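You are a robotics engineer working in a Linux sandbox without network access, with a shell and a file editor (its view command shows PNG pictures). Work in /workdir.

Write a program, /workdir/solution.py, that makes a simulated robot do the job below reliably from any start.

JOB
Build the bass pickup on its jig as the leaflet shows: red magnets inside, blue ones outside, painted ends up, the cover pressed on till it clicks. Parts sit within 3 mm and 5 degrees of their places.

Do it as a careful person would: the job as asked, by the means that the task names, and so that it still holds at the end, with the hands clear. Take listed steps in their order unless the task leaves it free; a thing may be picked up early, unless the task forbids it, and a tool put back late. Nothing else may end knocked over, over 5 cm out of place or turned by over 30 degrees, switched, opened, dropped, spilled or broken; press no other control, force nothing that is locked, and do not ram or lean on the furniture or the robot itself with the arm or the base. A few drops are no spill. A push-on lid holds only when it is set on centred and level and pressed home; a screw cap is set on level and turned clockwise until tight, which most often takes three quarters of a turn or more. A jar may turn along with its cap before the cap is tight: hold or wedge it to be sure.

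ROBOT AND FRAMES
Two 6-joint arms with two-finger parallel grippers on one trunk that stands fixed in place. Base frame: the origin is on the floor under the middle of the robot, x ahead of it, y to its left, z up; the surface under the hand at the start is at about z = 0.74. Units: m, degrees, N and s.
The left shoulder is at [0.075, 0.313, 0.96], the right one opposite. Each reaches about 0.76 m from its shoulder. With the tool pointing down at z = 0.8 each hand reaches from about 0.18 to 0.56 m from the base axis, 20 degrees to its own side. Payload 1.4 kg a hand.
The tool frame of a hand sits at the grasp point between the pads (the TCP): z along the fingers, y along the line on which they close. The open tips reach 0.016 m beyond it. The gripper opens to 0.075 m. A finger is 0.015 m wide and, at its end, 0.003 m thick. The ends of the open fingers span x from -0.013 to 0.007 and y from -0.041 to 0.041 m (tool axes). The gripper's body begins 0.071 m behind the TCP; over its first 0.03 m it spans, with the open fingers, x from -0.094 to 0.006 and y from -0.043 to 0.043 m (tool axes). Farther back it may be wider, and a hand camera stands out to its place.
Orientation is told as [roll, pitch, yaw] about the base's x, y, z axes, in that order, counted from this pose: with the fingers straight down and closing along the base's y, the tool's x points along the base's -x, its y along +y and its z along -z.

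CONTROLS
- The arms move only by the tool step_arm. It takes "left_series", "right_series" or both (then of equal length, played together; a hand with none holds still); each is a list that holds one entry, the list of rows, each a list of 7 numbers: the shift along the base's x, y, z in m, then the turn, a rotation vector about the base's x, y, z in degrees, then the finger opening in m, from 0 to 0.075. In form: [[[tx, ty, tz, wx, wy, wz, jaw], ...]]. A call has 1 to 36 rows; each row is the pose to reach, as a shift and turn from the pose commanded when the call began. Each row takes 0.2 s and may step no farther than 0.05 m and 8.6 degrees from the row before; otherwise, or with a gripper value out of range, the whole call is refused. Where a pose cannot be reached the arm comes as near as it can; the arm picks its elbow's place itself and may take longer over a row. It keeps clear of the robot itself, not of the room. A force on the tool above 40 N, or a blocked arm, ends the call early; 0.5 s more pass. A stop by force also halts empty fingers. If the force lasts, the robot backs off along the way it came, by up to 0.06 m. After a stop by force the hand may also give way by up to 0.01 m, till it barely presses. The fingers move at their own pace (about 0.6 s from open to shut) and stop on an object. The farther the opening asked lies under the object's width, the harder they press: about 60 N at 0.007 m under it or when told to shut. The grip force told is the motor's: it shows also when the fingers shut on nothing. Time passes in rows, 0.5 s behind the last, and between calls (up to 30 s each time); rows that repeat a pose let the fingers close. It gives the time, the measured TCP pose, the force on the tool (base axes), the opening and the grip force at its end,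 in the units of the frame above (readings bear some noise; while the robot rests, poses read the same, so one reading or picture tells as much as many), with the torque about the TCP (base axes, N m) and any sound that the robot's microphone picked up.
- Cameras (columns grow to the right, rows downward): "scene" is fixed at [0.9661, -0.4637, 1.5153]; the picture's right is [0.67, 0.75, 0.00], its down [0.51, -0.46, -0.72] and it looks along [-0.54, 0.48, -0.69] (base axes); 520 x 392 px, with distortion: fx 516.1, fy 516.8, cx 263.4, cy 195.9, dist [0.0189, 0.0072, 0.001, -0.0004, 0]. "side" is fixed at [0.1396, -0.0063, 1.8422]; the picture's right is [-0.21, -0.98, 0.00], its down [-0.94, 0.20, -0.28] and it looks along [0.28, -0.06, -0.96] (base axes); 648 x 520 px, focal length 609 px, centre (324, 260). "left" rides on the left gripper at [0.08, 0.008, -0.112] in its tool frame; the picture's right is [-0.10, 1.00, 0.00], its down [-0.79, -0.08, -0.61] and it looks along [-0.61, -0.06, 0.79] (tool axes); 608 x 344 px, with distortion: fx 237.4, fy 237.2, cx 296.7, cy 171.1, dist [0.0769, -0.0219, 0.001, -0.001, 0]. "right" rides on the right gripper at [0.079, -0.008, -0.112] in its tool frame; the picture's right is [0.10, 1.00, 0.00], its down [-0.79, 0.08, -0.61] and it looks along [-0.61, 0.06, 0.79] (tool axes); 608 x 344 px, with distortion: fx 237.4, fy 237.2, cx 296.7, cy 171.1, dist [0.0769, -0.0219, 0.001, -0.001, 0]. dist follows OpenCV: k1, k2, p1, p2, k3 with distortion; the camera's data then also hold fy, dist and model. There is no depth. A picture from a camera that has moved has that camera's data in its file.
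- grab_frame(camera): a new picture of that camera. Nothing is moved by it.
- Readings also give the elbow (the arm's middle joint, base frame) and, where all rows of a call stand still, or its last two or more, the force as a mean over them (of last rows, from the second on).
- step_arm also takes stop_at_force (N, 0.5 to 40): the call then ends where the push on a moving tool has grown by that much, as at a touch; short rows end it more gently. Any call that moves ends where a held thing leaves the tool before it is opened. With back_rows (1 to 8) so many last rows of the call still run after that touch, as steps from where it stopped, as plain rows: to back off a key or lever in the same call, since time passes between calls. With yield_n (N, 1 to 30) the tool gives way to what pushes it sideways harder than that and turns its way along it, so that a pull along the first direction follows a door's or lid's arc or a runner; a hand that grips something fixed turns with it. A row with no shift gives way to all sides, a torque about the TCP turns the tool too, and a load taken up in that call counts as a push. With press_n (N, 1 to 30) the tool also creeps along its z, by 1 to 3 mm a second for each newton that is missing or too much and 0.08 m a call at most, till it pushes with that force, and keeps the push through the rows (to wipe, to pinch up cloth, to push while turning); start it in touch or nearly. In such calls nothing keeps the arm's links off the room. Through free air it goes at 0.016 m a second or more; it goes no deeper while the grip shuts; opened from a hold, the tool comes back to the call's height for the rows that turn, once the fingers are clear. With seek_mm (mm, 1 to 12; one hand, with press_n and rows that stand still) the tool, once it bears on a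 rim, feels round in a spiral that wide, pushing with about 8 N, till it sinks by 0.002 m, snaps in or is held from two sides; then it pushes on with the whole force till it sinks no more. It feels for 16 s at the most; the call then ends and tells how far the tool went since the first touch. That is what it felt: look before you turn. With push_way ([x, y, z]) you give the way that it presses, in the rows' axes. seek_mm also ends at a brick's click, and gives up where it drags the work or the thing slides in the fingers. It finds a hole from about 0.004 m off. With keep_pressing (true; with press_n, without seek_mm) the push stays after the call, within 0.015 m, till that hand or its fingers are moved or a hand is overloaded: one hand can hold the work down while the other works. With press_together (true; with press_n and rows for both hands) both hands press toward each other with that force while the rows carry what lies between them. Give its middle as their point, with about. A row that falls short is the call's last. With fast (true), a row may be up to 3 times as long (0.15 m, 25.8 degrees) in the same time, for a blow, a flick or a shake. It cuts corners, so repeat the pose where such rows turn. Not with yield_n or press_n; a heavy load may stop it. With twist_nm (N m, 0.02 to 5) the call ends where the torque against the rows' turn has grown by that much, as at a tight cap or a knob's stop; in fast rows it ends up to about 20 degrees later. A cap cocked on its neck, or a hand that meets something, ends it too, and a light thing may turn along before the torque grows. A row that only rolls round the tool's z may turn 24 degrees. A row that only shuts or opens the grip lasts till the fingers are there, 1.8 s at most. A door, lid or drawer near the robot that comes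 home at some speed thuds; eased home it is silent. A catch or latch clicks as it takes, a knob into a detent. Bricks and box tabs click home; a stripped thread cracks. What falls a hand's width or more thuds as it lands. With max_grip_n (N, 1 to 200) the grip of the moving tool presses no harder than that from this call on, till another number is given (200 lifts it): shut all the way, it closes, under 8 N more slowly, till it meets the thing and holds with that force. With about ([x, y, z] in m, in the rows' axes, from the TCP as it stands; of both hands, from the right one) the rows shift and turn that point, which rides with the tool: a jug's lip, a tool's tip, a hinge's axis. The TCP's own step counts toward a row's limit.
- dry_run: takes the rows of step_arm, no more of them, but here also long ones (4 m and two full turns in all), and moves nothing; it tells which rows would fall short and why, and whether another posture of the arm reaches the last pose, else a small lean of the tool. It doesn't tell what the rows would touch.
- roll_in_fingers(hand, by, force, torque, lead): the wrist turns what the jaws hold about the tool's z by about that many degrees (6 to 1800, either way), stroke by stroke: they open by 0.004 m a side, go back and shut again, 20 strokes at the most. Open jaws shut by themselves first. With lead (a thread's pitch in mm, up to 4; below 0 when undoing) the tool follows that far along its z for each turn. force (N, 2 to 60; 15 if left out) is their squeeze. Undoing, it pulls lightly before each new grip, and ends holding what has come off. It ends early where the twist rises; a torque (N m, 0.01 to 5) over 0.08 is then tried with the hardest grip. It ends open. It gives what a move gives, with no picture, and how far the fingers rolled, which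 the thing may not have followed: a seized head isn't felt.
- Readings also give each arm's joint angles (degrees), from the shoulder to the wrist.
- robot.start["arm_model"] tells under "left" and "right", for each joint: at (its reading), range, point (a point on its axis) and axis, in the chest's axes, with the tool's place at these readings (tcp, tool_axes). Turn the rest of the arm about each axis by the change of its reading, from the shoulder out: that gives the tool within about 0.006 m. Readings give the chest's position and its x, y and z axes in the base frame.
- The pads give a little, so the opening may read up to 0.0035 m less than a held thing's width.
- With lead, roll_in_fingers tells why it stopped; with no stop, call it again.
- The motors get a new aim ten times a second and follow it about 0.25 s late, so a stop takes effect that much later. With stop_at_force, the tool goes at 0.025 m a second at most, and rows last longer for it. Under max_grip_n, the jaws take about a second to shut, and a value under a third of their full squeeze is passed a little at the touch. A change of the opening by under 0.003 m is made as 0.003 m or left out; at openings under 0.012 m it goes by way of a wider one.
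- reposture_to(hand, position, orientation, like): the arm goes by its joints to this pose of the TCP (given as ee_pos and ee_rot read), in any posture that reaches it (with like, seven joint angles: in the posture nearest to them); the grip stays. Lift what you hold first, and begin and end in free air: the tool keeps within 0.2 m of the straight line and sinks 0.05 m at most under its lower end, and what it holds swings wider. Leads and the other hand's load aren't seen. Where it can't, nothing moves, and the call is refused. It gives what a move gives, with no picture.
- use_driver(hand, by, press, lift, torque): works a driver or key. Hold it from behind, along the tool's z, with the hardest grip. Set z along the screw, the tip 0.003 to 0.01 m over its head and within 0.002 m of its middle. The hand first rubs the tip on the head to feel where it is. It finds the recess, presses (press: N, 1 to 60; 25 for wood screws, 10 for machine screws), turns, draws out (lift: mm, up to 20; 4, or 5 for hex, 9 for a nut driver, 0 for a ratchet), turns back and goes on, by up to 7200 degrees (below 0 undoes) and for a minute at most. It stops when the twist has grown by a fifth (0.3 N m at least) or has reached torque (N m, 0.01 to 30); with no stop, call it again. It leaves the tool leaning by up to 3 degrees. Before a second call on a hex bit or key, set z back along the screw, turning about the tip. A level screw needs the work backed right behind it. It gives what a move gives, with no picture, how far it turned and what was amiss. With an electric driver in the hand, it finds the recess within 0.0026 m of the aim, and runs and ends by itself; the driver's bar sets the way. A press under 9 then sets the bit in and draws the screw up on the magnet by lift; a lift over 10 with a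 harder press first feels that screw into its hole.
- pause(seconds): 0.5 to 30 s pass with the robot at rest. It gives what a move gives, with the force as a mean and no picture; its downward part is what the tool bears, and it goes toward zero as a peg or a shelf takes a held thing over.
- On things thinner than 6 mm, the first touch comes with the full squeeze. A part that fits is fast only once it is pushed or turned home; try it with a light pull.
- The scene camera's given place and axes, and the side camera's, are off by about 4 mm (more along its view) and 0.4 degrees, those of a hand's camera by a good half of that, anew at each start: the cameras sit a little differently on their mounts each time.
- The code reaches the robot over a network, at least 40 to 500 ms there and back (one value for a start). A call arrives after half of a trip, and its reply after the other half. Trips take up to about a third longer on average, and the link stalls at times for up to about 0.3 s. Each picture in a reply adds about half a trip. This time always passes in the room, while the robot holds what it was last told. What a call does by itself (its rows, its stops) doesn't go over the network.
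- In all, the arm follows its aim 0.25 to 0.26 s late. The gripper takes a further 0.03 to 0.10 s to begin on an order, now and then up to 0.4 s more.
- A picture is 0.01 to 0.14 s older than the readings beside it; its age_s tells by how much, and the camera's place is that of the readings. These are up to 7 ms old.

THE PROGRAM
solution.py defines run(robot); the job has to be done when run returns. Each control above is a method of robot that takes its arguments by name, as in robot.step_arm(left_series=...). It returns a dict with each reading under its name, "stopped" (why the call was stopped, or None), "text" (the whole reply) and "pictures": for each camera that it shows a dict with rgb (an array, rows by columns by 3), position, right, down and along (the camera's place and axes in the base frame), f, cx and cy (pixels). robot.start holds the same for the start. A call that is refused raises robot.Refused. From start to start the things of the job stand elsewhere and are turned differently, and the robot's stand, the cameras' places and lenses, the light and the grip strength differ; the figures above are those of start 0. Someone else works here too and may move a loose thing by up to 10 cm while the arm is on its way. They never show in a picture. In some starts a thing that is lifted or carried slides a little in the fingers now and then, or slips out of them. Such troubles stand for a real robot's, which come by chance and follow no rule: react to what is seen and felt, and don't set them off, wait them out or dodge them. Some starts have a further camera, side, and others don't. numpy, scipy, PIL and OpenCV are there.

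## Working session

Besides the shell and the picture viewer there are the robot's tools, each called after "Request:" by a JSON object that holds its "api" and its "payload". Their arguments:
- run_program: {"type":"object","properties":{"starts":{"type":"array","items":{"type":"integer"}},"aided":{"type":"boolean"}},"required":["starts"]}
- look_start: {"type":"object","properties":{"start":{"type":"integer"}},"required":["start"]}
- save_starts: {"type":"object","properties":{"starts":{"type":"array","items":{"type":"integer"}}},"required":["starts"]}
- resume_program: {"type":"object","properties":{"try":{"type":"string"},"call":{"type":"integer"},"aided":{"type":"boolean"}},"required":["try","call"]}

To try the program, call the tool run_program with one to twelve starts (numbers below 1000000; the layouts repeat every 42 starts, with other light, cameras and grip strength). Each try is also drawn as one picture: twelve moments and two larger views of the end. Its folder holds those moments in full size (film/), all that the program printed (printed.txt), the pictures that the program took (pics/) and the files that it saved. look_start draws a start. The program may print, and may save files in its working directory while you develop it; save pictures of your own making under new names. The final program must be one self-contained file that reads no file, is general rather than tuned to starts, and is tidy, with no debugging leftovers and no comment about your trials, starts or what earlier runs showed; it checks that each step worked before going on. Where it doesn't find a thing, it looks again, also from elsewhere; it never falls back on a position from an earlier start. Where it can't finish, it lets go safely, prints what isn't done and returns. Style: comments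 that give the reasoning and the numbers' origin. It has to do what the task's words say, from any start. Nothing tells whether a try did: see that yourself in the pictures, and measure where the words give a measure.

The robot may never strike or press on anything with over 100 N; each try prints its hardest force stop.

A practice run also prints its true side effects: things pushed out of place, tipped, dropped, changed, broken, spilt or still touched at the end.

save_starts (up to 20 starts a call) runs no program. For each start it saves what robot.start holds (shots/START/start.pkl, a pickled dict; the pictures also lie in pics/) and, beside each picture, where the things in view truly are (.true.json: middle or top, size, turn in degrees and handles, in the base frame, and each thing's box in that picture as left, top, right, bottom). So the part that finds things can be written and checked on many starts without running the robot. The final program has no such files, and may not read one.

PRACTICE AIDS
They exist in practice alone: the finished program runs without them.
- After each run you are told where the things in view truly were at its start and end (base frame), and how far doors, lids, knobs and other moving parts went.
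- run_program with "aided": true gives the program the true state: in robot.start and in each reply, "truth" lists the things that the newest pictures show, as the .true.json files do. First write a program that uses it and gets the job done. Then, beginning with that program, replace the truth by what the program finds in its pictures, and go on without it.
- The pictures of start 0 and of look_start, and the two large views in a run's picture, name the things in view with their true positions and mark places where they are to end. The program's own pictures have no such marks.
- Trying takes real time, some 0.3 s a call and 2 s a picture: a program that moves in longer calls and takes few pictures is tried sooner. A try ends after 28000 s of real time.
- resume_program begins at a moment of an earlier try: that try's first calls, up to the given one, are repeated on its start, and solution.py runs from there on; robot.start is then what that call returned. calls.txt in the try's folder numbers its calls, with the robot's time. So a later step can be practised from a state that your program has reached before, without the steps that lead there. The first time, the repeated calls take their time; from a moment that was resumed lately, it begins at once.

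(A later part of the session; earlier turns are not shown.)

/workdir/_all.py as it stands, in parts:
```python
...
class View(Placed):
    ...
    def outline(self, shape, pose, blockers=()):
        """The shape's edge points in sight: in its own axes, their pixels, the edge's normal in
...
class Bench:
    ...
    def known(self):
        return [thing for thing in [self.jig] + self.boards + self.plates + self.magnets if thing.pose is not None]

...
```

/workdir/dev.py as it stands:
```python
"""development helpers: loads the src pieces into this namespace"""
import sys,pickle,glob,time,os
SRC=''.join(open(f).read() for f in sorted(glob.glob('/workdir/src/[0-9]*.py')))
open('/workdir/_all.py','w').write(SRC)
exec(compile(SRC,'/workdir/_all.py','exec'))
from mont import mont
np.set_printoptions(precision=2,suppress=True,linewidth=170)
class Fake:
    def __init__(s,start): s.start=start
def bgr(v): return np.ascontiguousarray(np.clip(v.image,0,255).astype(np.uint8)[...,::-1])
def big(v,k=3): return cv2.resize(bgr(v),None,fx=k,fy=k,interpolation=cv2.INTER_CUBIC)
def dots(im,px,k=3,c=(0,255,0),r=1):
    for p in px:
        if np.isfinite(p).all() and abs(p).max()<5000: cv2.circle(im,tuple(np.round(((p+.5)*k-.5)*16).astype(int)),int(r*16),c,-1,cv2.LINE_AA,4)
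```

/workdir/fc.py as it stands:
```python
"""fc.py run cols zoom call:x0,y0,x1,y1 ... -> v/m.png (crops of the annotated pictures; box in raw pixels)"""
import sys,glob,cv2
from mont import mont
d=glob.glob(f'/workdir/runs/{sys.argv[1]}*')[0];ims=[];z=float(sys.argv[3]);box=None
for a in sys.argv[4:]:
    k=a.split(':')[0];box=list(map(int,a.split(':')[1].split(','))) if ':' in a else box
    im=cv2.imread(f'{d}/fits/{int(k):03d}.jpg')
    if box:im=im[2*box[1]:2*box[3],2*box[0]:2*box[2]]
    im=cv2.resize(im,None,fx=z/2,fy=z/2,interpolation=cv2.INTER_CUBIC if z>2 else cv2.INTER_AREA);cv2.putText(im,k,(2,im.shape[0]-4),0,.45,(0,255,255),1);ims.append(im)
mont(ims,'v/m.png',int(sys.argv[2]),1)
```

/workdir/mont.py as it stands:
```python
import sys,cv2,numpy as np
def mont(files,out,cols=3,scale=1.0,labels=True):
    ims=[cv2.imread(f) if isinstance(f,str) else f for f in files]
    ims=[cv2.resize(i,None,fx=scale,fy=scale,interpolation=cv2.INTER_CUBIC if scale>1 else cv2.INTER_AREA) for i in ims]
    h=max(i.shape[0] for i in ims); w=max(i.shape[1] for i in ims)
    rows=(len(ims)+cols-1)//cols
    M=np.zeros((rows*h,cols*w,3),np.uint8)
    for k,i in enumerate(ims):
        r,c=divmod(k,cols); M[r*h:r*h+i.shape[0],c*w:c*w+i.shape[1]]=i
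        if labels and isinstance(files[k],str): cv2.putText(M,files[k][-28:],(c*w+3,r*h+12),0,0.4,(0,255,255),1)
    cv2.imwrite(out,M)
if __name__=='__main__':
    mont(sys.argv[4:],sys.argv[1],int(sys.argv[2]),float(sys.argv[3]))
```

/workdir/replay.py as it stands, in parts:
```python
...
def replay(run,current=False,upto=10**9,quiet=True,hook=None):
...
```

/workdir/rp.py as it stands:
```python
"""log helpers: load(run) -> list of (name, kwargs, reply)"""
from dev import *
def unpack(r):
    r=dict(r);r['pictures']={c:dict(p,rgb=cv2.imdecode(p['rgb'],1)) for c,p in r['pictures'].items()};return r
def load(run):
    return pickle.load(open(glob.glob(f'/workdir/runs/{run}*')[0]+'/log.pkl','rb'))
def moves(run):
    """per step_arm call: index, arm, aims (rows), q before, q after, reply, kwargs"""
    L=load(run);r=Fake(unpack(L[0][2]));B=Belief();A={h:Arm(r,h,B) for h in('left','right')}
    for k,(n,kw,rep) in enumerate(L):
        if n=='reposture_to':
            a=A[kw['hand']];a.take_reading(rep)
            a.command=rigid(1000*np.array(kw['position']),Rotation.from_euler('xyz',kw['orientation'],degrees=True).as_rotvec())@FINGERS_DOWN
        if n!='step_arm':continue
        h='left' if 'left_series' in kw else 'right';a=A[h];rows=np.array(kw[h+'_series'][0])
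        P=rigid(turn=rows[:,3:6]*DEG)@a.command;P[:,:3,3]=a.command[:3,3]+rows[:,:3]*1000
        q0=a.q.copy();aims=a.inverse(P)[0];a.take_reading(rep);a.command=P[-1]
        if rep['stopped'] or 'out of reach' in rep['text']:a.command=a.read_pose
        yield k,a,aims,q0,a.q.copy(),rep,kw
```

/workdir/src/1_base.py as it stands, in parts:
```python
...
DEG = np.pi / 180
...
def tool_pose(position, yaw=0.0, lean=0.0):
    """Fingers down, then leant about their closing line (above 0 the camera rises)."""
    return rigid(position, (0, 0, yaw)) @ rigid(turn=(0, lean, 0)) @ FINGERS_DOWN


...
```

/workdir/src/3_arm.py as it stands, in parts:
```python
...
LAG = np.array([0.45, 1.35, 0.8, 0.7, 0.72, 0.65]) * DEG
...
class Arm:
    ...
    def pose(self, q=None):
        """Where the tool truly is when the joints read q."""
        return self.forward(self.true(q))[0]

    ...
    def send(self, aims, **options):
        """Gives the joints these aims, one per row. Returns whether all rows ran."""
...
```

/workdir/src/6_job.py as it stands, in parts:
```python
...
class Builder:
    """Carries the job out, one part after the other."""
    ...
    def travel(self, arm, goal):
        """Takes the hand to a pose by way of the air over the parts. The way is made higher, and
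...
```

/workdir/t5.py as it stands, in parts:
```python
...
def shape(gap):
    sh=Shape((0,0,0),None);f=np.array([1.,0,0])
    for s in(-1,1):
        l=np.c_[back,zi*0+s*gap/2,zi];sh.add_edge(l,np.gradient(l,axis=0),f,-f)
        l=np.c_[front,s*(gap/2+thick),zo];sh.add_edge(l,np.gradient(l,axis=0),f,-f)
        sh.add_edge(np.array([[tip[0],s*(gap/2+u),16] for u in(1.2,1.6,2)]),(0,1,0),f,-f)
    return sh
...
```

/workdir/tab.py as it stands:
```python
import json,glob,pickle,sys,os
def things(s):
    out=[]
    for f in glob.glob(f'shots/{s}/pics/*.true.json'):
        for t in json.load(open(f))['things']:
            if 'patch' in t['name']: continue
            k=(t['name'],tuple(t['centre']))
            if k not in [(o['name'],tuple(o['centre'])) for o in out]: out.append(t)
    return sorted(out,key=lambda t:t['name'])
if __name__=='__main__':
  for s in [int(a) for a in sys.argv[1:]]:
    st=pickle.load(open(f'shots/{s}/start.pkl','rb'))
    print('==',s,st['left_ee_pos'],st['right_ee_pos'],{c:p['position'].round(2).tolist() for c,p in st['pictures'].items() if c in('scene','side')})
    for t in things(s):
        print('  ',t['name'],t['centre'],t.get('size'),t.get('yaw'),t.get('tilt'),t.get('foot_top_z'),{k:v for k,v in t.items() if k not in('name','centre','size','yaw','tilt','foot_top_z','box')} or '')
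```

```bash
cd /workdir && python3 tab.py 0 | grep -E "board|jig|leaflet"; cut -c1-150 runs/019*/notes.txt | grep -v "^  "
```

```text
[15] survey 
[15] route baseplate left c2.8 lean-20 x-10 z0.6 yaw4
[22] take baseplate [-0.99  0.46 -1.30] 0.54
[23] gap 41.60
[25] hold [ 0.72  0.06  0.32 -0.04 -0.16 -0.19]
[25] deliver 0.79 3
[29] thread [-0.44 -3.23  3.19 -0.04 -0.09 -0.10] miss 4.73 [ 0.00  0.44  0.00 -0.99  0.39  0.03]
[31] thread [-0.43 -1.87  3.07  0.43  0.35 -0.11] miss 3.42 [ 0.00  0.42  0.00 -0.73  0.20  0.08]
[33] thread [ 0.86  1.91  3.39  1.33  0.17 -0.01] miss 0.66 [ 0.00  0.42  0.00  0.13 -0.05  0.03]
[35] threaded [-0.21 -0.17 -2.77  0.68  0.49  0.02]
[37] down 0.24 3.90
[41] left baseplate 0.80 0.66 0.03
[41] route coil right c1.4 lean-24 x-10 z6.1 yaw75
[48] take coil [-0.66  0.47 -0.65] 0.76
[49] gap 29.30
[51] hold [ 0.04 -0.17  0.34 -0.05 -0.37 -0.33]
[51] deliver 0.00 3
[55] thread [-5.40  4.65 -4.11  1.39  4.99  0.08] miss 7.97 [ 0.00  0.33  0.00 -1.78 -0.82  0.29]
[57] thread [-5.29  3.42 -5.15  1.10  4.87 -0.05] miss 7.04 [ 0.00  0.32  0.00 -1.53 -0.96  0.21]
[59] thread [-5.75  3.06 -5.11  1.09  4.89 -0.06] miss 7.27 [ 0.00  0.35  0.00 -1.54 -1.13  0.25]
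[61] thread [-5.78  2.77 -5.32  1.11  4.88 -0.15] miss 7.17 [ 0.00  0.35  0.00 -1.48 -1.18  0.18]
[67] thread [ 0.90 -0.71  2.93 -0.36  0.12 -0.05] miss 0.57 [ 0.00  0.36  0.00 -0.00  0.15 -0.12]
[69] thread [ 1.78 -0.48  2.76 -0.27  0.09  0.04] miss 1.44 [ 0.00  0.29  0.00  0.12  0.43 -0.11]
[71] thread [ 1.69 -0.54  2.66 -0.27  0.14 -0.01] miss 1.34 [ 0.00  0.28  0.00  0.13  0.39 -0.17]
[73] thread [-0.15 -1.65  1.74 -0.61  0.73 -0.19] miss 1.07 [ 0.00  0.27  0.00  0.11 -0.26 -0.13]
[75] thread [-0.01 -1.57  1.69 -0.57  0.59 -0.21] miss 0.99 [ 0.00  0.26  0.00  0.13 -0.22 -0.17]
[77] thread [-0.24 -1.44  1.70 -0.55  0.58 -0.20] miss 0.96 [ 0.00  0.28  0.00  0.06 -0.27 -0.15]
[79] thread [ 0.36 -0.87  1.87 -0.42  0.37 -0.17] miss 0.20 [ 0.00  0.26  0.00  0.04 -0.03 -0.20]
[81] thread [ 0.40 -0.17 -0.54 -0.23  0.43 -0.21] miss 0.59 [ 0.00 -0.03  0.00  0.14  0.06 -0.29]
[83] thread [ 0.22 -0.16 -0.43 -0.26  0.53 -0.22] miss 0.41 [ 0.00 -0.01  0.00  0.10  0.01 -0.29]
[85] thread [ 0.40 -0.15 -0.55 -0.25  0.50 -0.26] miss 0.60 [ 0.00 -0.03  0.00  0.15  0.06 -0.35]
[87] thread [ 0.43 -0.06 -0.62 -0.21  0.52 -0.24] miss 0.56 [ 0.00 -0.03  0.00  0.13  0.08 -0.34]
[93] thread [ 0.03 -0.14  1.86 -0.02  0.01 -0.19] miss 0.92 [ 0.00  0.28  0.00 -0.15 -0.03 -0.23]
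[95] thread [ 1.01 -0.30  2.00 -0.10 -0.07 -0.16] miss 0.85 [ 0.00  0.24  0.00  0.04  0.22 -0.29]
[97] thread [ 1.03 -1.16  1.60 -0.28 -0.01 -0.25] miss 1.08 [ 0.00  0.19  0.00  0.26  0.10 -0.35]
[99] thread [ 0.16 -0.39  1.03 -0.14  0.25 -0.26] miss 0.34 [ 0.00  0.17  0.00  0.00 -0.04 -0.31]
[101] thread [ 0.27 -0.35  0.53 -0.15  0.26 -0.33] miss 0.29 [ 0.00  0.11  0.00  0.08 -0.01 -0.41]
[103] thread [-0.12  0.27 -0.75  0.04  0.38 -0.32] miss 0.54 [ 0.00  0.01  0.00 -0.02 -0.03 -0.39]
[105] thread [-0.11  0.01 -0.79 -0.20  0.35  0.09] miss 0.15 [ 0.00  0.01  0.00 -0.04 -0.02  0.11]
[107] thread [-0.10 -0.01 -0.77 -0.25  0.30  0.06] miss 0.12 [ 0.00  0.01  0.00 -0.03 -0.02  0.09]
[109] thread [-0.30 -0.07 -0.73 -0.27  0.27  0.06] miss 0.33 [ 0.00  0.02  0.00 -0.05 -0.08  0.11]
[115] thread [ 2.29 -1.85  9.25 -0.51 -0.69  0.04] miss 1.49 [ 0.00  1.04  0.00 -0.13  0.37 -0.10]
[117] thread [ 1.87 -3.53  8.85 -0.99 -0.45 -0.12] miss 0.67 [ 0.00  1.01  0.00  0.16  0.04 -0.16]
[119] thread [ 2.01 -3.36  8.84 -0.86 -0.48 -0.13] miss 0.70 [ 0.00  1.00  0.00  0.16  0.10 -0.20]
[121] thread [ 0.75 -2.26  8.42 -0.61 -0.25 -0.05] miss 1.10 [ 0.00  1.03  0.00 -0.24 -0.09 -0.02]
[123] thread [ 0.62 -2.50  8.37 -0.66 -0.31 -0.13] miss 1.09 [ 0.00  1.04  0.00 -0.21 -0.17 -0.09]
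[125] thread [ 0.82 -2.42  8.42 -0.65 -0.33 -0.05] miss 0.95 [ 0.00  1.03  0.00 -0.20 -0.09 -0.03]
[127] thread [ 1.10 -2.51  8.42 -0.66 -0.35 -0.10] miss 0.68 [ 0.00  1.01  0.00 -0.13 -0.03 -0.11]
[129] thread [-0.26  0.33  0.99  0.03  0.07 -0.19] miss 1.19 [ 0.00  0.20  0.00 -0.22 -0.05 -0.21]
[131] thread [ 1.10 -3.22  1.47 -0.84 -0.25 -0.15] miss 2.94 [ 0.00  0.16  0.00  0.65 -0.13 -0.13]
[133] thread [ 0.87 -2.27  1.23 -0.67 -0.23 -0.18] miss 2.04 [ 0.00  0.15  0.00  0.46 -0.08 -0.19]
[135] thread [-0.99  1.59  0.09  0.16  0.28 -0.19] miss 2.44 [ 0.00  0.14  0.00 -0.51 -0.08 -0.21]
[137] thread [ 0.68 -1.54  0.65 -0.45 -0.15 -0.27] miss 1.55 [ 0.00  0.09  0.00  0.35 -0.05 -0.32]
[139] thread [ 0.52 -1.26  0.59 -0.48 -0.07 -0.26] miss 1.20 [ 0.00  0.10  0.00  0.27 -0.05 -0.30]
[141] thread [ 0.39 -1.46 -0.14 -0.62  0.00 -0.21] miss 1.60 [ 0.00  0.02  0.00  0.35 -0.11 -0.22]
[146] thread [ 1.43 -0.40  7.03 -0.04 -0.46 -0.02] miss 2.07 [ 0.00  0.83  0.00 -0.34  0.33 -0.16]
[148] thread [ 1.04 -2.32  7.02 -0.68 -0.31 -0.10] miss 0.35 [ 0.00  0.85  0.00 -0.05 -0.02 -0.11]
[150] thread [ 0.01 -0.07 -0.63  0.01  0.03 -0.17] miss 0.19 [ 0.00 -0.00  0.00  0.04 -0.03 -0.20]
[152] thread [ 0.16 -0.04 -0.73  0.04  0.02 -0.15] miss 0.25 [ 0.00 -0.01  0.00  0.06  0.02 -0.20]
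[154] thread [ 0.02 -0.07 -0.71  0.09  0.02 -0.18] miss 0.21 [ 0.00 -0.00  0.00  0.05 -0.02 -0.22]
[156] thread [ 0.23 -0.06 -0.83  0.07 -0.00 -0.21] miss 0.36 [ 0.00 -0.02  0.00  0.09  0.03 -0.27]
[160] TROUBLE the coil does not go down
[162] deliver 0.00 0.50
[166] down 2.48 1.62
[170] left coil 2.11 1.88 0.01
[183] survey 
[183] route coil right c1.8 lean-20 x-10 z5.6 yaw0
[190] take coil [-0.53  0.90 -1.04] 0.90
[191] gap 29.30
[193] hold [ 0.43 -0.04  1.16  0.18 -0.03 -0.12]
[193] deliver 0.18 3
[197] thread [-0.05  0.16  6.16  0.05  0.04  0.12] miss 2.72 [ 0.00  0.77  0.00 -0.59  0.03  0.12]
[199] thread [ 0.51 -0.76  6.10 -0.21 -0.04  0.12] miss 1.61 [ 0.00  0.75  0.00 -0.35  0.04  0.12]
[201] thread [ 1.83 -2.53  6.03 -0.58 -0.27  0.16] miss 0.89 [0.00 0.70 0.00 0.15 0.11 0.15]
[203] thread [ 1.71 -2.50  6.08 -0.60 -0.25  0.15] miss 0.75 [0.00 0.71 0.00 0.12 0.08 0.15]
[205] thread [ 1.52 -2.45  5.93 -0.51 -0.21  0.13] miss 0.64 [0.00 0.70 0.00 0.11 0.04 0.14]
[207] threaded [-0.26  0.71 -4.17  0.28  0.30  0.26]
[209] down 0.77 1.37
[213] left coil 0.67 -0.05 0.01
[213] route blue magnet right c0.4 lean8 x-1 z12.5 yaw105
[219] take blue magnet [ 0.55  0.48 -0.05] -0.66
[220] gap 10.40
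[222] hold [ 0.60  0.11 -0.22 -0.11  0.00 -0.00]
[222] deliver 0.18 5.50
[227] thread [-1.17  0.11  2.76  0.12  1.10 -0.03] miss 1.36 [ 0.00  0.34  0.00 -0.18  0.33  0.00]
[229] thread [-0.17  0.63 -0.42  0.37  1.32 -0.06] miss 0.64 [0.00 0.00 0.00 0.14 0.02 0.00]
[231] thread [-0.09  0.40 -0.75  0.28  1.49 -0.09] miss 0.43 [ 0.00 -0.00  0.00  0.09  0.01  0.00]
[233] thread [ 0.58 -0.80 -1.66  0.01  0.06 -0.10] miss 1.06 [ 0.00  0.02  0.00 -0.21 -0.14  0.00]
[235] thread [-0.07 -0.22 -1.75  0.05  0.26 -0.11] miss 0.22 [ 0.00 -0.00  0.00 -0.04  0.03  0.00]
[241] thread [ 2.25 -0.28  5.32 -0.29 -0.99 -0.38] miss 3.65 [ 0.00  0.77  0.00 -0.66 -0.63  0.00]
[243] thread [ 0.31  0.71  4.93  0.02 -0.53 -0.34] miss 1.44 [ 0.00  0.64  0.00 -0.31 -0.11  0.00]
[245] thread [ 0.00  0.99  5.06  0.10 -0.33 -0.34] miss 1.09 [ 0.00  0.65  0.00 -0.24 -0.03  0.00]
[247] thread [ 0.03  2.08  2.58  0.39 -0.73 -0.33] miss 0.93 [ 0.00  0.36  0.00  0.19 -0.10  0.00]
[249] thread [-0.95  0.79  2.72  0.29  0.43 -0.33] miss 0.82 [ 0.00  0.34  0.00 -0.04  0.25  0.00]
[251] thread [ 0.58  0.61  1.87  0.15 -0.68 -0.31] miss 0.78 [ 0.00  0.30  0.00 -0.10 -0.19  0.00]
[253] thread [ 1.04 -1.64 -0.26 -0.31 -1.09 -0.31] miss 2.14 [ 0.00  0.07  0.00 -0.44 -0.23  0.00]
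[255] thread [-0.33 -1.76 -1.41 -0.33  0.18 -0.33] miss 1.75 [ 0.00 -0.02  0.00 -0.36  0.19  0.00]
[257] thread [-0.43 -1.63 -1.48 -0.33  0.00 -0.29] miss 1.63 [ 0.00 -0.02  0.00 -0.32  0.21  0.00]
[259] thread [-0.52 -1.55 -1.47 -0.41  0.12 -0.29] miss 1.57 [ 0.00 -0.02  0.00 -0.30  0.23  0.00]
[265] thread [ 1.97  0.52  5.61  0.13 -1.44 -0.13] miss 2.92 [ 0.00  0.79  0.00 -0.50 -0.56  0.00]
[267] thread [-0.26  2.19  6.21  0.47 -0.48 -0.15] miss 0.26 [ 0.00  0.77  0.00 -0.06 -0.00  0.00]
[269] threaded [-0.06 -0.38 -2.09 -0.30 -0.45 -0.10]
[271] down 0.19 5.84
[275] left blue magnet 0.30 -1.79 0.02
[275] route red magnet right c0.8 lean16 x-1 z15.7 yaw90
[282] take red magnet [-1.56 -1.32 -1.29] 1.56
[283] gap 10.40
[285] hold [-0.21  0.07 -0.24 -0.09 -0.43  0.00]
[285] deliver 0.14 5.50
[289] thread [ 1.58  2.31  2.29  0.38 -0.85  0.07] miss 4.03 [ 0.00  0.41  0.00 -0.91  0.28  0.00]
[291] thread [-0.21 -0.09 -0.78 -0.24  1.18  0.07] miss 0.25 [ 0.00 -0.01  0.00  0.04 -0.06  0.00]
[293] threaded [ 0.17  0.34 -2.80 -0.36  0.57  0.05]
[295] down 0.75 8.86
[299] TROUBLE the red magnet is not where it was left
[316] survey 
[316] route red magnet right c1.0 lean16 x-1 z15.7 yaw90
[323] take red magnet [-2.08 -1.00 -1.39] 2.08
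[324] gap 10.60
[326] hold [-0.24 -0.04  0.19  0.13 -0.72  0.00]
[326] deliver 0.28 5.50
[331] thread [-1.59 -2.26  2.53 -0.61  0.35  0.27] miss 3.39 [ 0.00  0.26  0.00 -0.63  0.61  0.00]
[333] thread [-0.65  0.19  1.72 -0.10  0.39  0.25] miss 0.74 [ 0.00  0.22  0.00 -0.09  0.19  0.00]
[335] thread [-0.14  0.73  1.24  0.13  0.86  0.22] miss 0.11 [0.00 0.19 0.00 0.03 0.01 0.00]
[337] threaded [ 0.28  0.03 -3.20 -0.11 -0.05  0.18]
[339] slid [ 4.34  1.29 -6.84  0.21 -6.15 -0.00]
[339] down 4.96 -5.63
[343] left red magnet 0.54 -2.09 0.01
[343] route blue magnet right c1.5 lean-24 x2 z12.9 yaw0
[349] take blue magnet [-1.73 -1.14 -1.20] -1.14
[351] take blue magnet [-1.55 -0.97 -1.13] -0.97
[352] gap 10.60
[354] slid [ 1.80 -0.02  1.10  0.44 -9.48 -0.00]
[354] hold [ 1.80 -0.02  1.10  0.44 -9.48 -0.00]
[354] deliver 1000000.00 5.50
[354] TROUBLE the blue magnet lies so in the hand that it can't be put in
[356] !! stopped in row 4 (right hand): the held thing left the tool; the commanded pose is now the measured one | []
[356] TROUBLE the blue magnet slipped out of the fingers
[374] survey 
[374] route blue magnet right c10.0 lean48 x-1 z14.7 yaw8
[377] TROUBLE the blue magnet is not where it was
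```

```bash
cd /workdir && python3 fc.py 019 4 2.4 345:240,100,400,250 347 349 351 354 339 299 337 && cat t18.py && python3 t18.py 019 52 56
```

```text
from rp import *
for k,a,aims,q0,q,rep,kw in moves(sys.argv[1]):
    if int(sys.argv[2])<=k<=int(sys.argv[3]):
        print(k,a.name[0],len(aims),'moved',((q-q0)/DEG).round(1),'aim-q',((aims[-1]-q)/DEG).round(2),'F',rep[a.name+'_wrist_force'],f'g{a.gap:.0f}')
52 r 18 moved [ 37.1  17.5 -38.5  11.3   5.6  22.9] aim-q [ 0.4   1.38 -1.75  0.85  0.31  0.42] F [-3.6, -2.7, -0.7] g29
54 r 9 moved [ -3.2  -3.7  15.4 -14.1  -9.1  -1.2] aim-q [-0.07 -2.47  1.02 -2.83 -2.4  -0.3 ] F [3.7, 0.7, -2.3] g29
56 r 3 moved [ 0.1  0.3  0.2 -0.5 -0.1  0.1] aim-q [-0.05  1.35 -0.54 -2.33 -2.   -0.05] F [-2.0, -2.1, 1.5] g29Traceback (most recent call last):
  File "/workdir/t18.py", line 2, in <module>
    for k,a,aims,q0,q,rep,kw in moves(sys.argv[1]):
                                ~~~~~^^^^^^^^^^^^^
  File "/workdir/rp.py", line 18, in moves
    if rep['stopped'] or 'out of reach' in rep['text']:a.command=a.read_pose
                                                                 ^^^^^^^^^^^
AttributeError: 'Arm' object has no attribute 'read_pose'
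```

View /workdir/v/m.png

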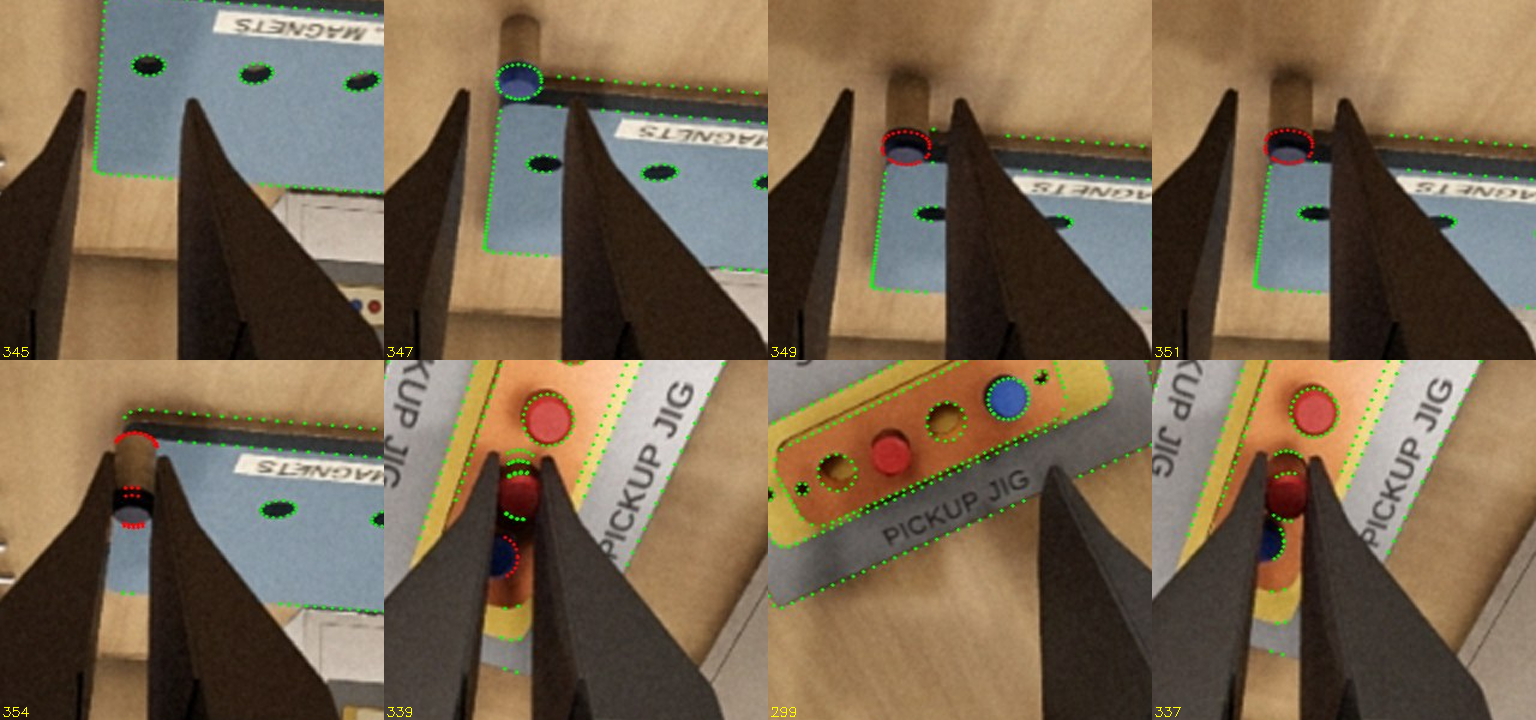

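```bash
cd /workdir && sed -i 's/a.command=a.read_pose/a.command=a.forward(a.q)[0]/' rp.py && cat rp.py tab.py; python3 tab.py 0 | cut -c1-130; grep -A12 "^\[15\] survey" runs/019*/notes.txt; grep -A12 "^\[316\] survey" runs/019*/notes.txt
```

```text
"""log helpers: load(run) -> list of (name, kwargs, reply)"""
from dev import *
def unpack(r):
    r=dict(r);r['pictures']={c:dict(p,rgb=cv2.imdecode(p['rgb'],1)) for c,p in r['pictures'].items()};return r
def load(run):
    return pickle.load(open(glob.glob(f'/workdir/runs/{run}*')[0]+'/log.pkl','rb'))
def moves(run):
    """per step_arm call: index, arm, aims (rows), q before, q after, reply, kwargs"""
    L=load(run);r=Fake(unpack(L[0][2]));B=Belief();A={h:Arm(r,h,B) for h in('left','right')}
    for k,(n,kw,rep) in enumerate(L):
        if n=='reposture_to':
            a=A[kw['hand']];a.take_reading(rep)
            a.command=rigid(1000*np.array(kw['position']),Rotation.from_euler('xyz',kw['orientation'],degrees=True).as_rotvec())@FINGERS_DOWN
        if n!='step_arm':continue
        h='left' if 'left_series' in kw else 'right';a=A[h];rows=np.array(kw[h+'_series'][0])
        P=rigid(turn=rows[:,3:6]*DEG)@a.command;P[:,:3,3]=a.command[:3,3]+rows[:,:3]*1000
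        q0=a.q.copy();aims=a.inverse(P)[0];a.take_reading(rep);a.command=P[-1]
        if rep['stopped'] or 'out of reach' in rep['text']:a.command=a.forward(a.q)[0]
        yield k,a,aims,q0,a.q.copy(),rep,kw
import json,glob,pickle,sys,os
def things(s):
    out=[]
    for f in glob.glob(f'shots/{s}/pics/*.true.json'):
        for t in json.load(open(f))['things']:
            if 'patch' in t['name']: continue
            k=(t['name'],tuple(t['centre']))
            if k not in [(o['name'],tuple(o['centre'])) for o in out]: out.append(t)
    return sorted(out,key=lambda t:t['name'])
if __name__=='__main__':
  for s in [int(a) for a in sys.argv[1:]]:
    st=pickle.load(open(f'shots/{s}/start.pkl','rb'))
    print('==',s,st['left_ee_pos'],st['right_ee_pos'],{c:p['position'].round(2).tolist() for c,p in st['pictures'].items() if c in('scene','side')})
    for t in things(s):
        print('  ',t['name'],t['centre'],t.get('size'),t.get('yaw'),t.get('tilt'),t.get('foot_top_z'),{k:v for k,v in t.items() if k not in('name','centre','size','yaw','tilt','foot_top_z','box')} or '')
== 0 [0.2995, 0.5478, 0.9592] [0.2777, -0.4393, 0.9568] {'scene': [0.97, -0.46, 1.52], 'side': [0.14, -0.01, 1.84]}
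   brass baseplate [0.513, 0.285, 0.764] [0.13, 0.042, 0.015] 5.0 0 [0.757, 0.772] 
   copper coil [0.511, -0.306, 0.759] [0.095, 0.03, 0.014] -106.0 2 [0.75, 0.768] 
   pickup cover [0.484, 0.14, 0.76] [0.103, 0.037, 0.021] -23.0 0 [0.75, 0.771] 
   short magnet [0.524, -0.116, 0.752] [0.012, 0.012, 0.023] -8.0 0 [0.74, 0.763] 
   short magnet [0.43, -0.296, 0.752] [0.012, 0.012, 0.023] -108.0 0 [0.74, 0.763] 
   tall magnet [0.49, -0.149, 0.758] [0.012, 0.012, 0.026] -90.0 0 [0.745, 0.771] 
   tall magnet [0.473, -0.11, 0.753] [0.012, 0.012, 0.026] 113.0 0 [0.74, 0.766] 
   top plate [0.519, 0.213, 0.759] [0.096, 0.03, 0.004] 5.0 0 [0.757, 0.761] 
[15] survey 
  jig [513.00  -1.80 740.00] -90 0 
  plate board [506.60 213.50 740.00] -86 0 
  magnet board [ 511.50 -216.80  740.00] -90 0 
  baseplate [507.20 282.60 757.70] -176 1 
  coil [ 502.10 -307.60  751.80] -106 2 
  top plate [512.40 211.00 758.10] -175 2 
  cover [477.10 138.40 750.50] -24 0 
  blue magnet [ 516.10 -118.00  740.00] 0 0 
  red magnet [ 465.80 -111.70  740.00] 0 0 
  red magnet [ 482.00 -150.60  745.00] 0 0 
  blue magnet [ 421.70 -297.70  740.00] 0 0
[15] route baseplate left c2.8 lean-20 x-10 z0.6 yaw4
[316] survey 
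  jig [512.80  -2.40 740.00] -90 0 
  plate board [506.00 212.90 740.00] -85 0 
  magnet board [ 511.40 -217.70  740.00] -90 0 
  baseplate [512.20  -1.90 755.60] -90 0 
  coil [511.80  -1.50 761.00] 90 0 
  top plate [512.50 210.40 757.60] -176 0 
  cover [476.70 137.70 750.70] -24 0 
  blue magnet [511.40 -31.00 760.70] -75 1 
  red magnet [511.50   8.00 760.90] 0 0 
  red magnet [ 481.80 -151.30  745.10] 0 0 
  blue magnet [ 420.90 -297.90  740.00] 0 0
[316] route red magnet right c1.0 lean16 x-1 z15.7 yaw90
```

```bash
cd /workdir && cat > t23.py <<'E'
from replay import *
import numpy as np,sys
def hook(g):
    ol=g['Builder'].look
    def look(self,arm,part=None,*a):
        r=ol(self,arm,part,*a);k=g['_STATE']['calls']
        if k in (297,299,345,347,349,351,354):
            v=g['_STATE']['view']
            sys.stdout.write(f"{k} {part and part.pose[:3,3].round(1)} {part and g['tilt_of'](part.pose)*57.3} q {(arm.q*57.3).round(0)} {[(s.colour,round(f.edges,2),round(float(f.colour),2),round(f.seen,2),round(f.surprise)) for s,f,b in v.fits]}\n")
            if k==354:sys.stdout.write(f"{arm.hold.round(2)}\n")
        return r
    g['Builder'].look=look
g=replay('019',hook=hook,upto=356)
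E
python3 t23.py
```

```text
299 [512.10   8.10 761.00] 0.4408136504832192 q [  44.00   63.00   46.00   63.00  105.00 -108.00] [('grey', np.float64(0.88), 1.0, np.float64(0.88), 7), ('brass', np.float64(0.93), 1.0, np.float64(0.88), 3), ('copper', np.float64(0.9), 0.71, np.float64(0.82), 1), ('blue', np.float64(1.0), 0.85, np.float64(1.0), 0), ('red', 0.0, 0.0, 0.0, 0)]
345 [ 420.00 -298.30  740.50] 0.19246187923224364 q [  1.00  16.00 124.00  14.00  89.00  -0.00] [('slate', np.float64(1.0), 0.83, np.float64(0.94), 4), ('blue', np.float64(0.81), 0.75, np.float64(1.0), 3)]
347 [ 419.20 -298.30  741.10] 0.39052014502362 q [  0.00  22.00 127.00   5.00  89.00  -1.00] [('slate', np.float64(0.97), 0.84, np.float64(0.85), 2), ('blue', np.float64(0.77), 0.83, np.float64(1.0), 4)]
349 [ 419.20 -298.30  741.00] 0.3909827627576947 q [  1.00  25.00 129.00  -0.00  90.00  -1.00] [('slate', np.float64(0.99), 0.8, np.float64(0.75), 3), ('blue', np.float64(0.62), 0.0, np.float64(1.0), 1)]
351 [ 419.30 -298.30  741.10] 0.3904371836327373 q [  1.00  25.00 129.00  -0.00  90.00  -1.00] [('slate', np.float64(0.99), 0.8, np.float64(0.76), 5), ('blue', np.float64(0.54), 0.0, np.float64(1.0), 1)]
354 None None q [  0.00  20.00 127.00   7.00  90.00  -1.00] [('blue', np.float64(0.55), 0.0, np.float64(0.53), 0), ('blue', np.float64(1.0), 0.0, np.float64(0.47), 0), ('blue', np.float64(1.0), 0.0, np.float64(0.47), 0), ('slate', np.float64(0.96), 0.9, np.float64(0.71), 1)]
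[[-0.97 -0.00 -0.25  1.39]
 [-0.00  1.00 -0.01 -0.02]
 [ 0.25 -0.01 -0.97 26.38]
 [ 0.00  0.00  0.00  1.00]]
```

```bash
cd /workdir && python3 t18.py 019 346 358; python3 - <<'E'
from rp import *
L=load('019')
for k in (352,353,355,356,357):print(k,L[k][0],L[k][2]['t'],L[k][2]['right_finger_gap'],L[k][2]['right_grip_force'],L[k][2]['right_ee_pos'],{a:b for a,b in L[k][1].items() if 'series' not in a})
E
cat > t23.py <<'E'
from replay import *
import numpy as np,sys
g=replay('019',upto=299)
v=g['V'][299];b=g['builder'].bench
m=[t for t in b.magnets if t.pose is not None and abs(t.pose[1,3]-8)<2][0]
P=g['inv'](v.pose)@m.pose
print(len(v.outline(m.shape,P)[0]),g['inv'](P)[:3,3])
for t in b.known():
    if t is not m:print(t.name,t.pose[:3,3].round(),len(v.outline(m.shape,P,[(t.shape,g['inv'](v.pose)@t.pose)])[0]))
E
python3 t23.py
```

```text
346 r 9 moved [-0.6  6.1  3.5 -8.6  0.3 -0.8] aim-q [-0.25  1.12  0.61 -1.06  1.02 -0.34] F [0.0, -0.2, 0.7] g26
348 r 7 moved [ 0.3  3.2  1.8 -5.3  0.5  0.4] aim-q [ 0.23  1.14  0.43 -0.86  0.64  0.56] F [1.4, -0.7, 1.7] g26
350 r 3 moved [ 0.  -0.1 -0.1  0.  -0.2 -0.1] aim-q [ 0.09  0.01  0.16 -0.84 -0.89  0.15] F [1.5, 0.0, -0.1] g26
352 r 4 moved [0.  0.  0.1 0.  0.  0. ] aim-q [ 0.1  -0.06  0.02 -0.03 -0.01  0.09] F [0.1, -2.0, 1.1] g11
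353 r 8 moved [-0.2 -5.2 -2.   7.1  0.   0. ] aim-q [ 0.2  -1.49 -1.23  0.85  0.   -0.  ] F [-0.5, 0.3, -2.6] g11
355 r 4 moved [ 0.1  0.   0.  -0.1  0.   0. ] aim-q [ 0.03 -0.11  0.04  0.05  0.02  0.08] F [0.3, -0.2, -0.6] g11
356 r 8 moved [-0.1 -3.9 -2.4  5.9  0.   0. ] aim-q [ 0.1  -2.75 -2.01  3.23  0.   -0.  ] F [-0.4, -0.1, -0.6] g0
358 r 4 moved [0. 0. 0. 0. 0. 0.] aim-q [-0. -0.  0. -0. -0. -0.] F [0.1, -0.2, -0.5] g0
352 step_arm 620.1 0.0106 39.7 [0.4199, -0.2963, 0.7708] {'max_grip_n': 45.0}
353 step_arm 622.6 0.0106 39.7 [0.4212, -0.2973, 0.8023] {}
355 step_arm 625.0 0.0106 39.7 [0.421, -0.2972, 0.8018] {}
356 step_arm 626.9 0.0 33.9 [0.4236, -0.2978, 0.8291] {}
357 reposture_to 628.0 0.0 34.1 [0.4228, -0.2976, 0.8284] {'hand': 'right', 'position': [0.42355568380645386, -0.2978762525517928, 0.8288843374877627], 'orientation': [-0.10496963737086314, -26.907529632884614, 1.4150027615796636], 'like': [0.3, 15.8, 0.0, 124.7, 12.6, 89.6, -1.0]}
26 [-40.48  -6.93 195.93]
jig [513.00  -3.00 740.00] 26
plate board [506.00 213.00 740.00] 26
magnet board [ 512.00 -218.00  740.00] 26
baseplate [512.00  -2.00 756.00] 26
coil [512.00  -2.00 761.00] 26
top plate [513.00 210.00 758.00] 26
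cover [477.00 138.00 751.00] 26
blue magnet [512.00 -31.00 761.00] 26
red magnet [ 482.00 -152.00  745.00] 26
blue magnet [ 422.00 -298.00  740.00] 26
```

```bash
cd /workdir && cat > t23.py <<'E'
from replay import *
import numpy as np,sys
def hook(g):
    oo=g['View'].outline
    def outline(self,shape,pose,blockers=()):
        r=oo(self,shape,pose,blockers)
        if g['_STATE']['calls']==299 and shape.colour=='red':sys.stdout.write(f"{len(r[0])} {pose[:3,3]} {[(s.colour,len(oo(self,shape,pose,[(s,p)])[0])) for s,p in blockers]}\n")
        return r
    g['View'].outline=outline
g=replay('019',upto=299,hook=hook)
E
python3 t23.py
```

```text
26 [ -5.24 -32.12 197.52] [('grey', 26), ('slate', 26), ('slate', 26), ('brass', 26), ('copper', 26), ('black', 26), ('cream', 26), ('blue', 26), ('red', 26), ('blue', 26)]
0 [ -5.76 -35.04 209.82] [('grey', 26), ('slate', 26), ('slate', 26), ('brass', 26), ('copper', 0), ('black', 26), ('cream', 26), ('blue', 26), ('red', 26), ('blue', 26)]
```

```bash
cd /workdir && cat > t23.py <<'E'
from replay import *
import numpy as np,sys
def hook(g):
    ol=g['Builder'].look
    def look(self,arm,part=None,*a):
        p0=arm.pose()
        r=ol(self,arm,part,*a);k=g['_STATE']['calls']
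        if k in (51,53,55,57,63,65,67):
            v=g['_STATE']['view'];D=[1,1,1,57.3,57.3,57.3]
            sys.stdout.write(f"{k} q {(arm.q*57.3).round(0)} hold {g['to_twist'](g['inv'](arm.gripped)@arm.hold)*D} upd {g['to_twist'](g['inv'](p0)@arm.pose())*D} {[(s.colour,round(float(f.edges),2),round(float(f.colour),2),round(float(f.seen),2),round(f.surprise)) for s,f,b in v.fits]}\n")
        return r
    g['Builder'].look=look
g=replay('019',hook=hook,upto=70)
E
python3 t23.py; python3 fc.py 019 3 1.6 53:150,40,470,300 55 105
```

```text
51 q [ -8.00  43.00  86.00  45.00  63.00 -82.00] hold [ 0.04 -0.17  0.34 -0.05 -0.37 -0.33] upd [ 1.63  1.10  1.85 -0.18  0.14  0.22] [('copper', 0.94, 0.59, 0.73, 0), ('slate', 0.95, 0.73, 0.45, 4)]
53 q [ 29.00  61.00  48.00  56.00  69.00 -59.00] hold [-1.93 -0.16 -4.88 -0.31 10.40 -0.23] upd [ 3.72 -1.18 -2.01  0.01  0.05  0.38] [('copper', 0.95, 0.98, 0.7, 0), ('copper', 0.95, 0.98, 0.7, 0), ('grey', 0.95, 1.0, 0.49, 0), ('brass', 0.96, 1.0, 0.52, 6)]
55 q [ 26.00  57.00  63.00  42.00  60.00 -61.00] hold [-1.44  0.06 -7.02 -0.09 13.51 -0.17] upd [-0.16  2.76  3.20 -0.45  0.20 -0.10] [('copper', 0.92, 1.0, 0.72, 0), ('copper', 0.92, 1.0, 0.72, 0), ('grey', 0.94, 1.0, 0.7, 3), ('brass', 0.95, 0.72, 0.49, 4)]
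57 q [ 26.00  57.00  64.00  41.00  60.00 -60.00] hold [-1.33  0.06 -7.08 -0.14 13.49 -0.17] upd [-0.68 -1.20 -1.84  0.27 -0.02 -0.04] [('copper', 0.93, 1.0, 0.72, 0), ('grey', 0.93, 1.0, 0.71, 10), ('brass', 0.9, 0.83, 0.48, 5)]
63 q [ 26.00  58.00  64.00  41.00  60.00 -60.00] hold [-1.54  0.06 -6.96 -0.11 13.55 -0.14] upd [ 0.01  0.06  0.07 -0.02  0.02 -0.03] [('copper', 0.91, 1.0, 0.71, 0), ('grey', 0.93, 1.0, 0.73, 0), ('brass', 0.9, 0.78, 0.46, 1)]
65 q [ 25.00  54.00  67.00  38.00  55.00 -60.00] hold [-2.19 -0.01 -6.61 -0.16 13.66 -0.11] upd [ 0.24  2.08  2.83 -0.39  0.16 -0.04] [('copper', 0.91, 0.93, 0.72, 0), ('grey', 0.93, 0.99, 0.54, 5), ('brass', 0.97, 1.0, 0.68, 9)]
67 q [ 25.00  55.00  68.00  36.00  55.00 -60.00] hold [-1.98 -0.03 -6.74 -0.22 13.64 -0.17] upd [-0.66 -1.17 -1.25  0.33  0.10 -0.12] [('copper', 0.9, 0.98, 0.71, 0), ('grey', 0.86, 0.97, 0.66, 4), ('brass', 0.95, 0.69, 0.51, 23)]
```

View /workdir/v/m.png

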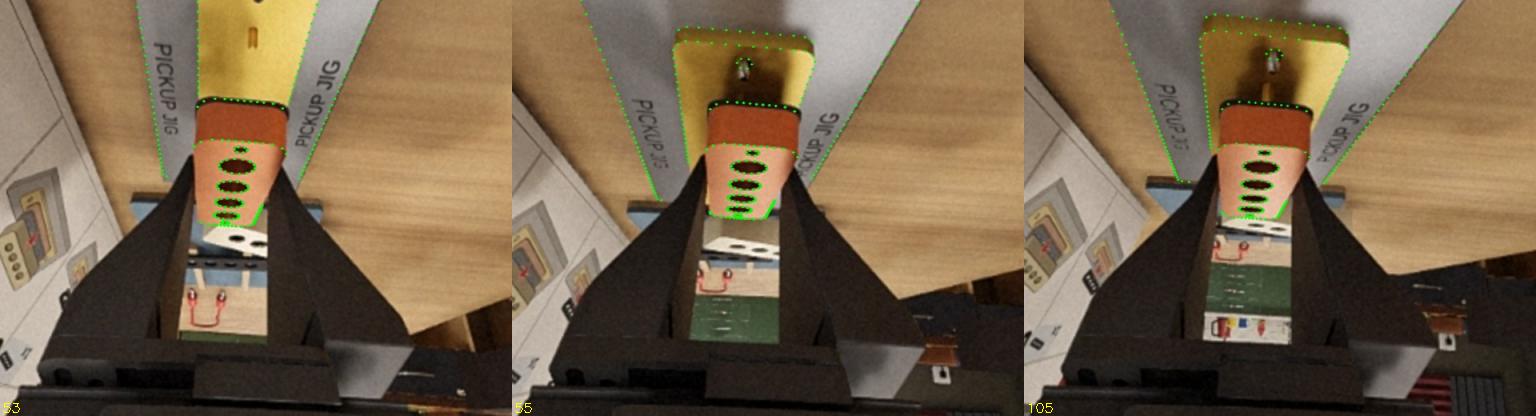

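```bash
cd /workdir
cat > solution.py <<'E'
import numpy as np, cv2
def run(robot):
    s=robot.start
    print(s['right_ee_pos'],s['right_ee_rot'],s['right_finger_gap'])
    r=robot.step_arm(right_series=[[[0,0,0,0,0,0,0.0]]*2],press_n=6,seek_mm=3,push_way=[0,0,-1])
    print(r['t']-s['t'],r['right_ee_pos'],r['right_ee_rot'],r['right_wrist_force'],r['stopped'])
    print([l[:400] for l in r['text'].split('\n') if not l.startswith(('left_','right_','chest'))])
    robot.grab_frame(camera='right')
E
```

```text
(no output)
```

Request:
{"api": "resume_program", "payload": {"try": "019_start0", "call": 86}}

```text
start 0: the program ran to its end; ended at 179 s after 2 calls; force stops 0; side effects: bp coil is still touched; picture: runs/020_start0/film.png
truly, at the start (base frame, m): brass baseplate middle [0.513, 0.285, 0.764], turned 5.0 degrees; copper coil middle [0.511, -0.306, 0.759], turned -106.0 degrees; short magnet middle [0.524, -0.116, 0.752], turned -8.0 degrees; tall magnet middle [0.49, -0.149, 0.758], turned -90.0 degrees; tall magnet middle [0.473, -0.11, 0.753], turned 113.0 degrees; short magnet middle [0.43, -0.296, 0.752], turned -108.0 degrees; top plate middle [0.519, 0.213, 0.759], turned 5.0 degrees; pickup cover middle [0.484, 0.14, 0.76], turned -23.0 degrees; yellow patch plug middle [0.51, -0.385, 0.747], turned -85.0 degrees; red patch lead middle [0.53, 0.509, 0.743]; red patch plug middle [0.51, 0.385, 0.747], turned -178.0 degrees; yellow patch lead middle [0.53, -0.509, 0.743]; yellow patch plug middle [0.55, -0.385, 0.747], turned 2.0 degrees; red patch plug middle [0.55, 0.385, 0.747], turned -178.0 degrees; blue patch plug middle [0.59, -0.385, 0.747], turned 2.0 degrees; green patch lead middle [0.61, 0.509, 0.743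]
truly, at the end (base frame, m): brass baseplate middle [0.52, 0.0, 0.763], turned -90.0 degrees; copper coil middle [0.52, 0.001, 0.768], turned -90.0 degrees; short magnet middle [0.524, -0.116, 0.752], turned -8.0 degrees; tall magnet middle [0.49, -0.149, 0.758], turned -90.0 degrees; tall magnet middle [0.473, -0.11, 0.753], turned 113.0 degrees; short magnet middle [0.43, -0.296, 0.752], turned -108.0 degrees; top plate middle [0.519, 0.213, 0.759], turned 5.0 degrees; pickup cover middle [0.484, 0.14, 0.76], turned -23.0 degrees; pickup jig middle [0.52, 0.0, 0.753], turned -90.0 degrees; pickup leaflet middle [0.685, 0.028, 0.883], turned -90.0 degrees; magnet board middle [0.52, -0.215, 0.746], turned -90.0 degrees; plate board middle [0.512, 0.215, 0.748], turned -85.0 degrees; guitar neck middle [0.815, 0.05, 0.872], turned 90.0 degrees; red patch plug middle [0.51, 0.385, 0.747], turned -178.0 degrees; middle fret middle [0.815, 0.05, 0.885], slid to 0.0 (shut 0.0, open 0.002); red patch plug middle [0.55, 0.385, 0.747], turned -178.0 degrees
truly, parts that move: middle fret slides from 0 (shut) to 2 (open) mm: 0 at the start, 0 to 0 on the way, 0 at the end
[0.5197, -0.0149, 0.799] [-3.6, -39.5, 93.3] 0.0292
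19.599999999999994 [0.5186, -0.0132, 0.7881] [-5.8, -42.1, 95.1] [2.8, -0.4, 7.7] None
['t: 178.4', "right joints allow a turn about the tool's z of: [180.0, -50.0]", 'the right tool went since the first touch: [-0.0002, -0.0002, 0.0001]']
```

Request:
{"api": "resume_program", "payload": {"try": "019_start0", "call": 258}}

```text
start 0: the program ran to its end; ended at 449 s after 2 calls; force stops 0; side effects: bp magnet0 is still touched; picture: runs/021_start0/film.png
truly, at the start (base frame, m): brass baseplate middle [0.513, 0.285, 0.764], turned 5.0 degrees; copper coil middle [0.511, -0.306, 0.759], turned -106.0 degrees; short magnet middle [0.524, -0.116, 0.752], turned -8.0 degrees; tall magnet middle [0.49, -0.149, 0.758], turned -90.0 degrees; tall magnet middle [0.473, -0.11, 0.753], turned 113.0 degrees; short magnet middle [0.43, -0.296, 0.752], turned -108.0 degrees; top plate middle [0.519, 0.213, 0.759], turned 5.0 degrees; pickup cover middle [0.484, 0.14, 0.76], turned -23.0 degrees; yellow patch plug middle [0.51, -0.385, 0.747], turned -85.0 degrees; red patch lead middle [0.53, 0.509, 0.743]; red patch plug middle [0.51, 0.385, 0.747], turned -178.0 degrees; yellow patch lead middle [0.53, -0.509, 0.743]; yellow patch plug middle [0.55, -0.385, 0.747], turned 2.0 degrees; red patch plug middle [0.55, 0.385, 0.747], turned -178.0 degrees; blue patch plug middle [0.59, -0.385, 0.747], turned 2.0 degrees; green patch lead middle [0.61, 0.509, 0.743]
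truly, at the end (base frame, m): brass baseplate middle [0.52, 0.0, 0.763], turned -90.0 degrees; copper coil middle [0.505, 0.008, 0.768], turned -86.0 degrees; short magnet middle [0.518, -0.027, 0.787], turned 177.0 degrees; tall magnet middle [0.49, -0.149, 0.758], turned -90.0 degrees; tall magnet middle [0.473, -0.11, 0.753], turned 113.0 degrees; short magnet middle [0.43, -0.296, 0.752], turned -108.0 degrees; top plate middle [0.519, 0.213, 0.759], turned 5.0 degrees; pickup cover middle [0.484, 0.14, 0.76], turned -23.0 degrees; pickup jig middle [0.52, 0.0, 0.753], turned -90.0 degrees; pickup leaflet middle [0.685, 0.028, 0.883], turned -90.0 degrees; magnet board middle [0.52, -0.215, 0.746], turned -90.0 degrees; plate board middle [0.512, 0.215, 0.748], turned -85.0 degrees; guitar neck middle [0.815, 0.05, 0.872], turned 90.0 degrees; red patch plug middle [0.51, 0.385, 0.747], turned -178.0 degrees; middle fret middle [0.815, 0.05, 0.885], slid to 0.0 (shut 0.0, open 0.002); red patch plug middle [0.55, 0.385, 0.747], turned -178.0 degrees
truly, parts that move: middle fret slides from 0 (shut) to 2 (open) mm: 0 at the start, 0 to 0 on the way, 0 at the end
[0.5163, -0.0213, 0.8067] [2.6, 9.8, -73.5] 0.0104
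17.5 [0.515, -0.0249, 0.8058] [6.8, 13.3, -72.7] [-1.1, 0.2, 5.8] None
['t: 448.0', "right joints allow a turn about the tool's z of: [20.0, -70.0]", 'the right tool went since the first touch: [-0.0002, -0.0008, 0.0001]']
```

```bash
cd /workdir
cat src/[0-9]*.py > solution.py; cat >> solution.py <<'E'

def run(robot):
    import pickle
    b=Builder(robot);out=[];rng=np.random.default_rng(1)
    for arm,pose in ((b.arms[1],tool_pose((480,-40,830),80*DEG,-15*DEG)),(b.arms[0],tool_pose((470,60,830),-80*DEG,10*DEG))):
        b.travel(arm,pose);home=arm.q.copy();M=np.array([0,0,0,1,1,1.])
        for mode in range(6):
            for i in range(9):
                q0=arm.q.copy();goal=np.where(M>0,home+rng.uniform(-.5,.5,6)*DEG,q0)
                back=[1,1,1,1.6,.6,1][mode]*DEG
                shares=[[1,1,1],[.5,1,1,1],[.4,.7,.9,1,1],[.4,.7,.9,1,1],[1,1,1],[.3,.55,.72,.84,.92,.97,1,1]][mode]
                rows=[goal-M*(back+LAG)]*2+[goal+M*(LAG-back*(1-s)) for s in shares]
                arm.send(rows)
                out.append((arm.name,mode,(arm.q-goal)/DEG))
    pickle.dump(out,open('out.pkl','wb'))
    np.set_printoptions(precision=2,suppress=True)
    for n in ('right','left'):
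        for m in range(6):
            e=np.array([o[2] for o in out if o[:2]==(n,m)]);print(n,m,e.mean(0)[3:],e.std(0))
E
```

```text
(no output)
```

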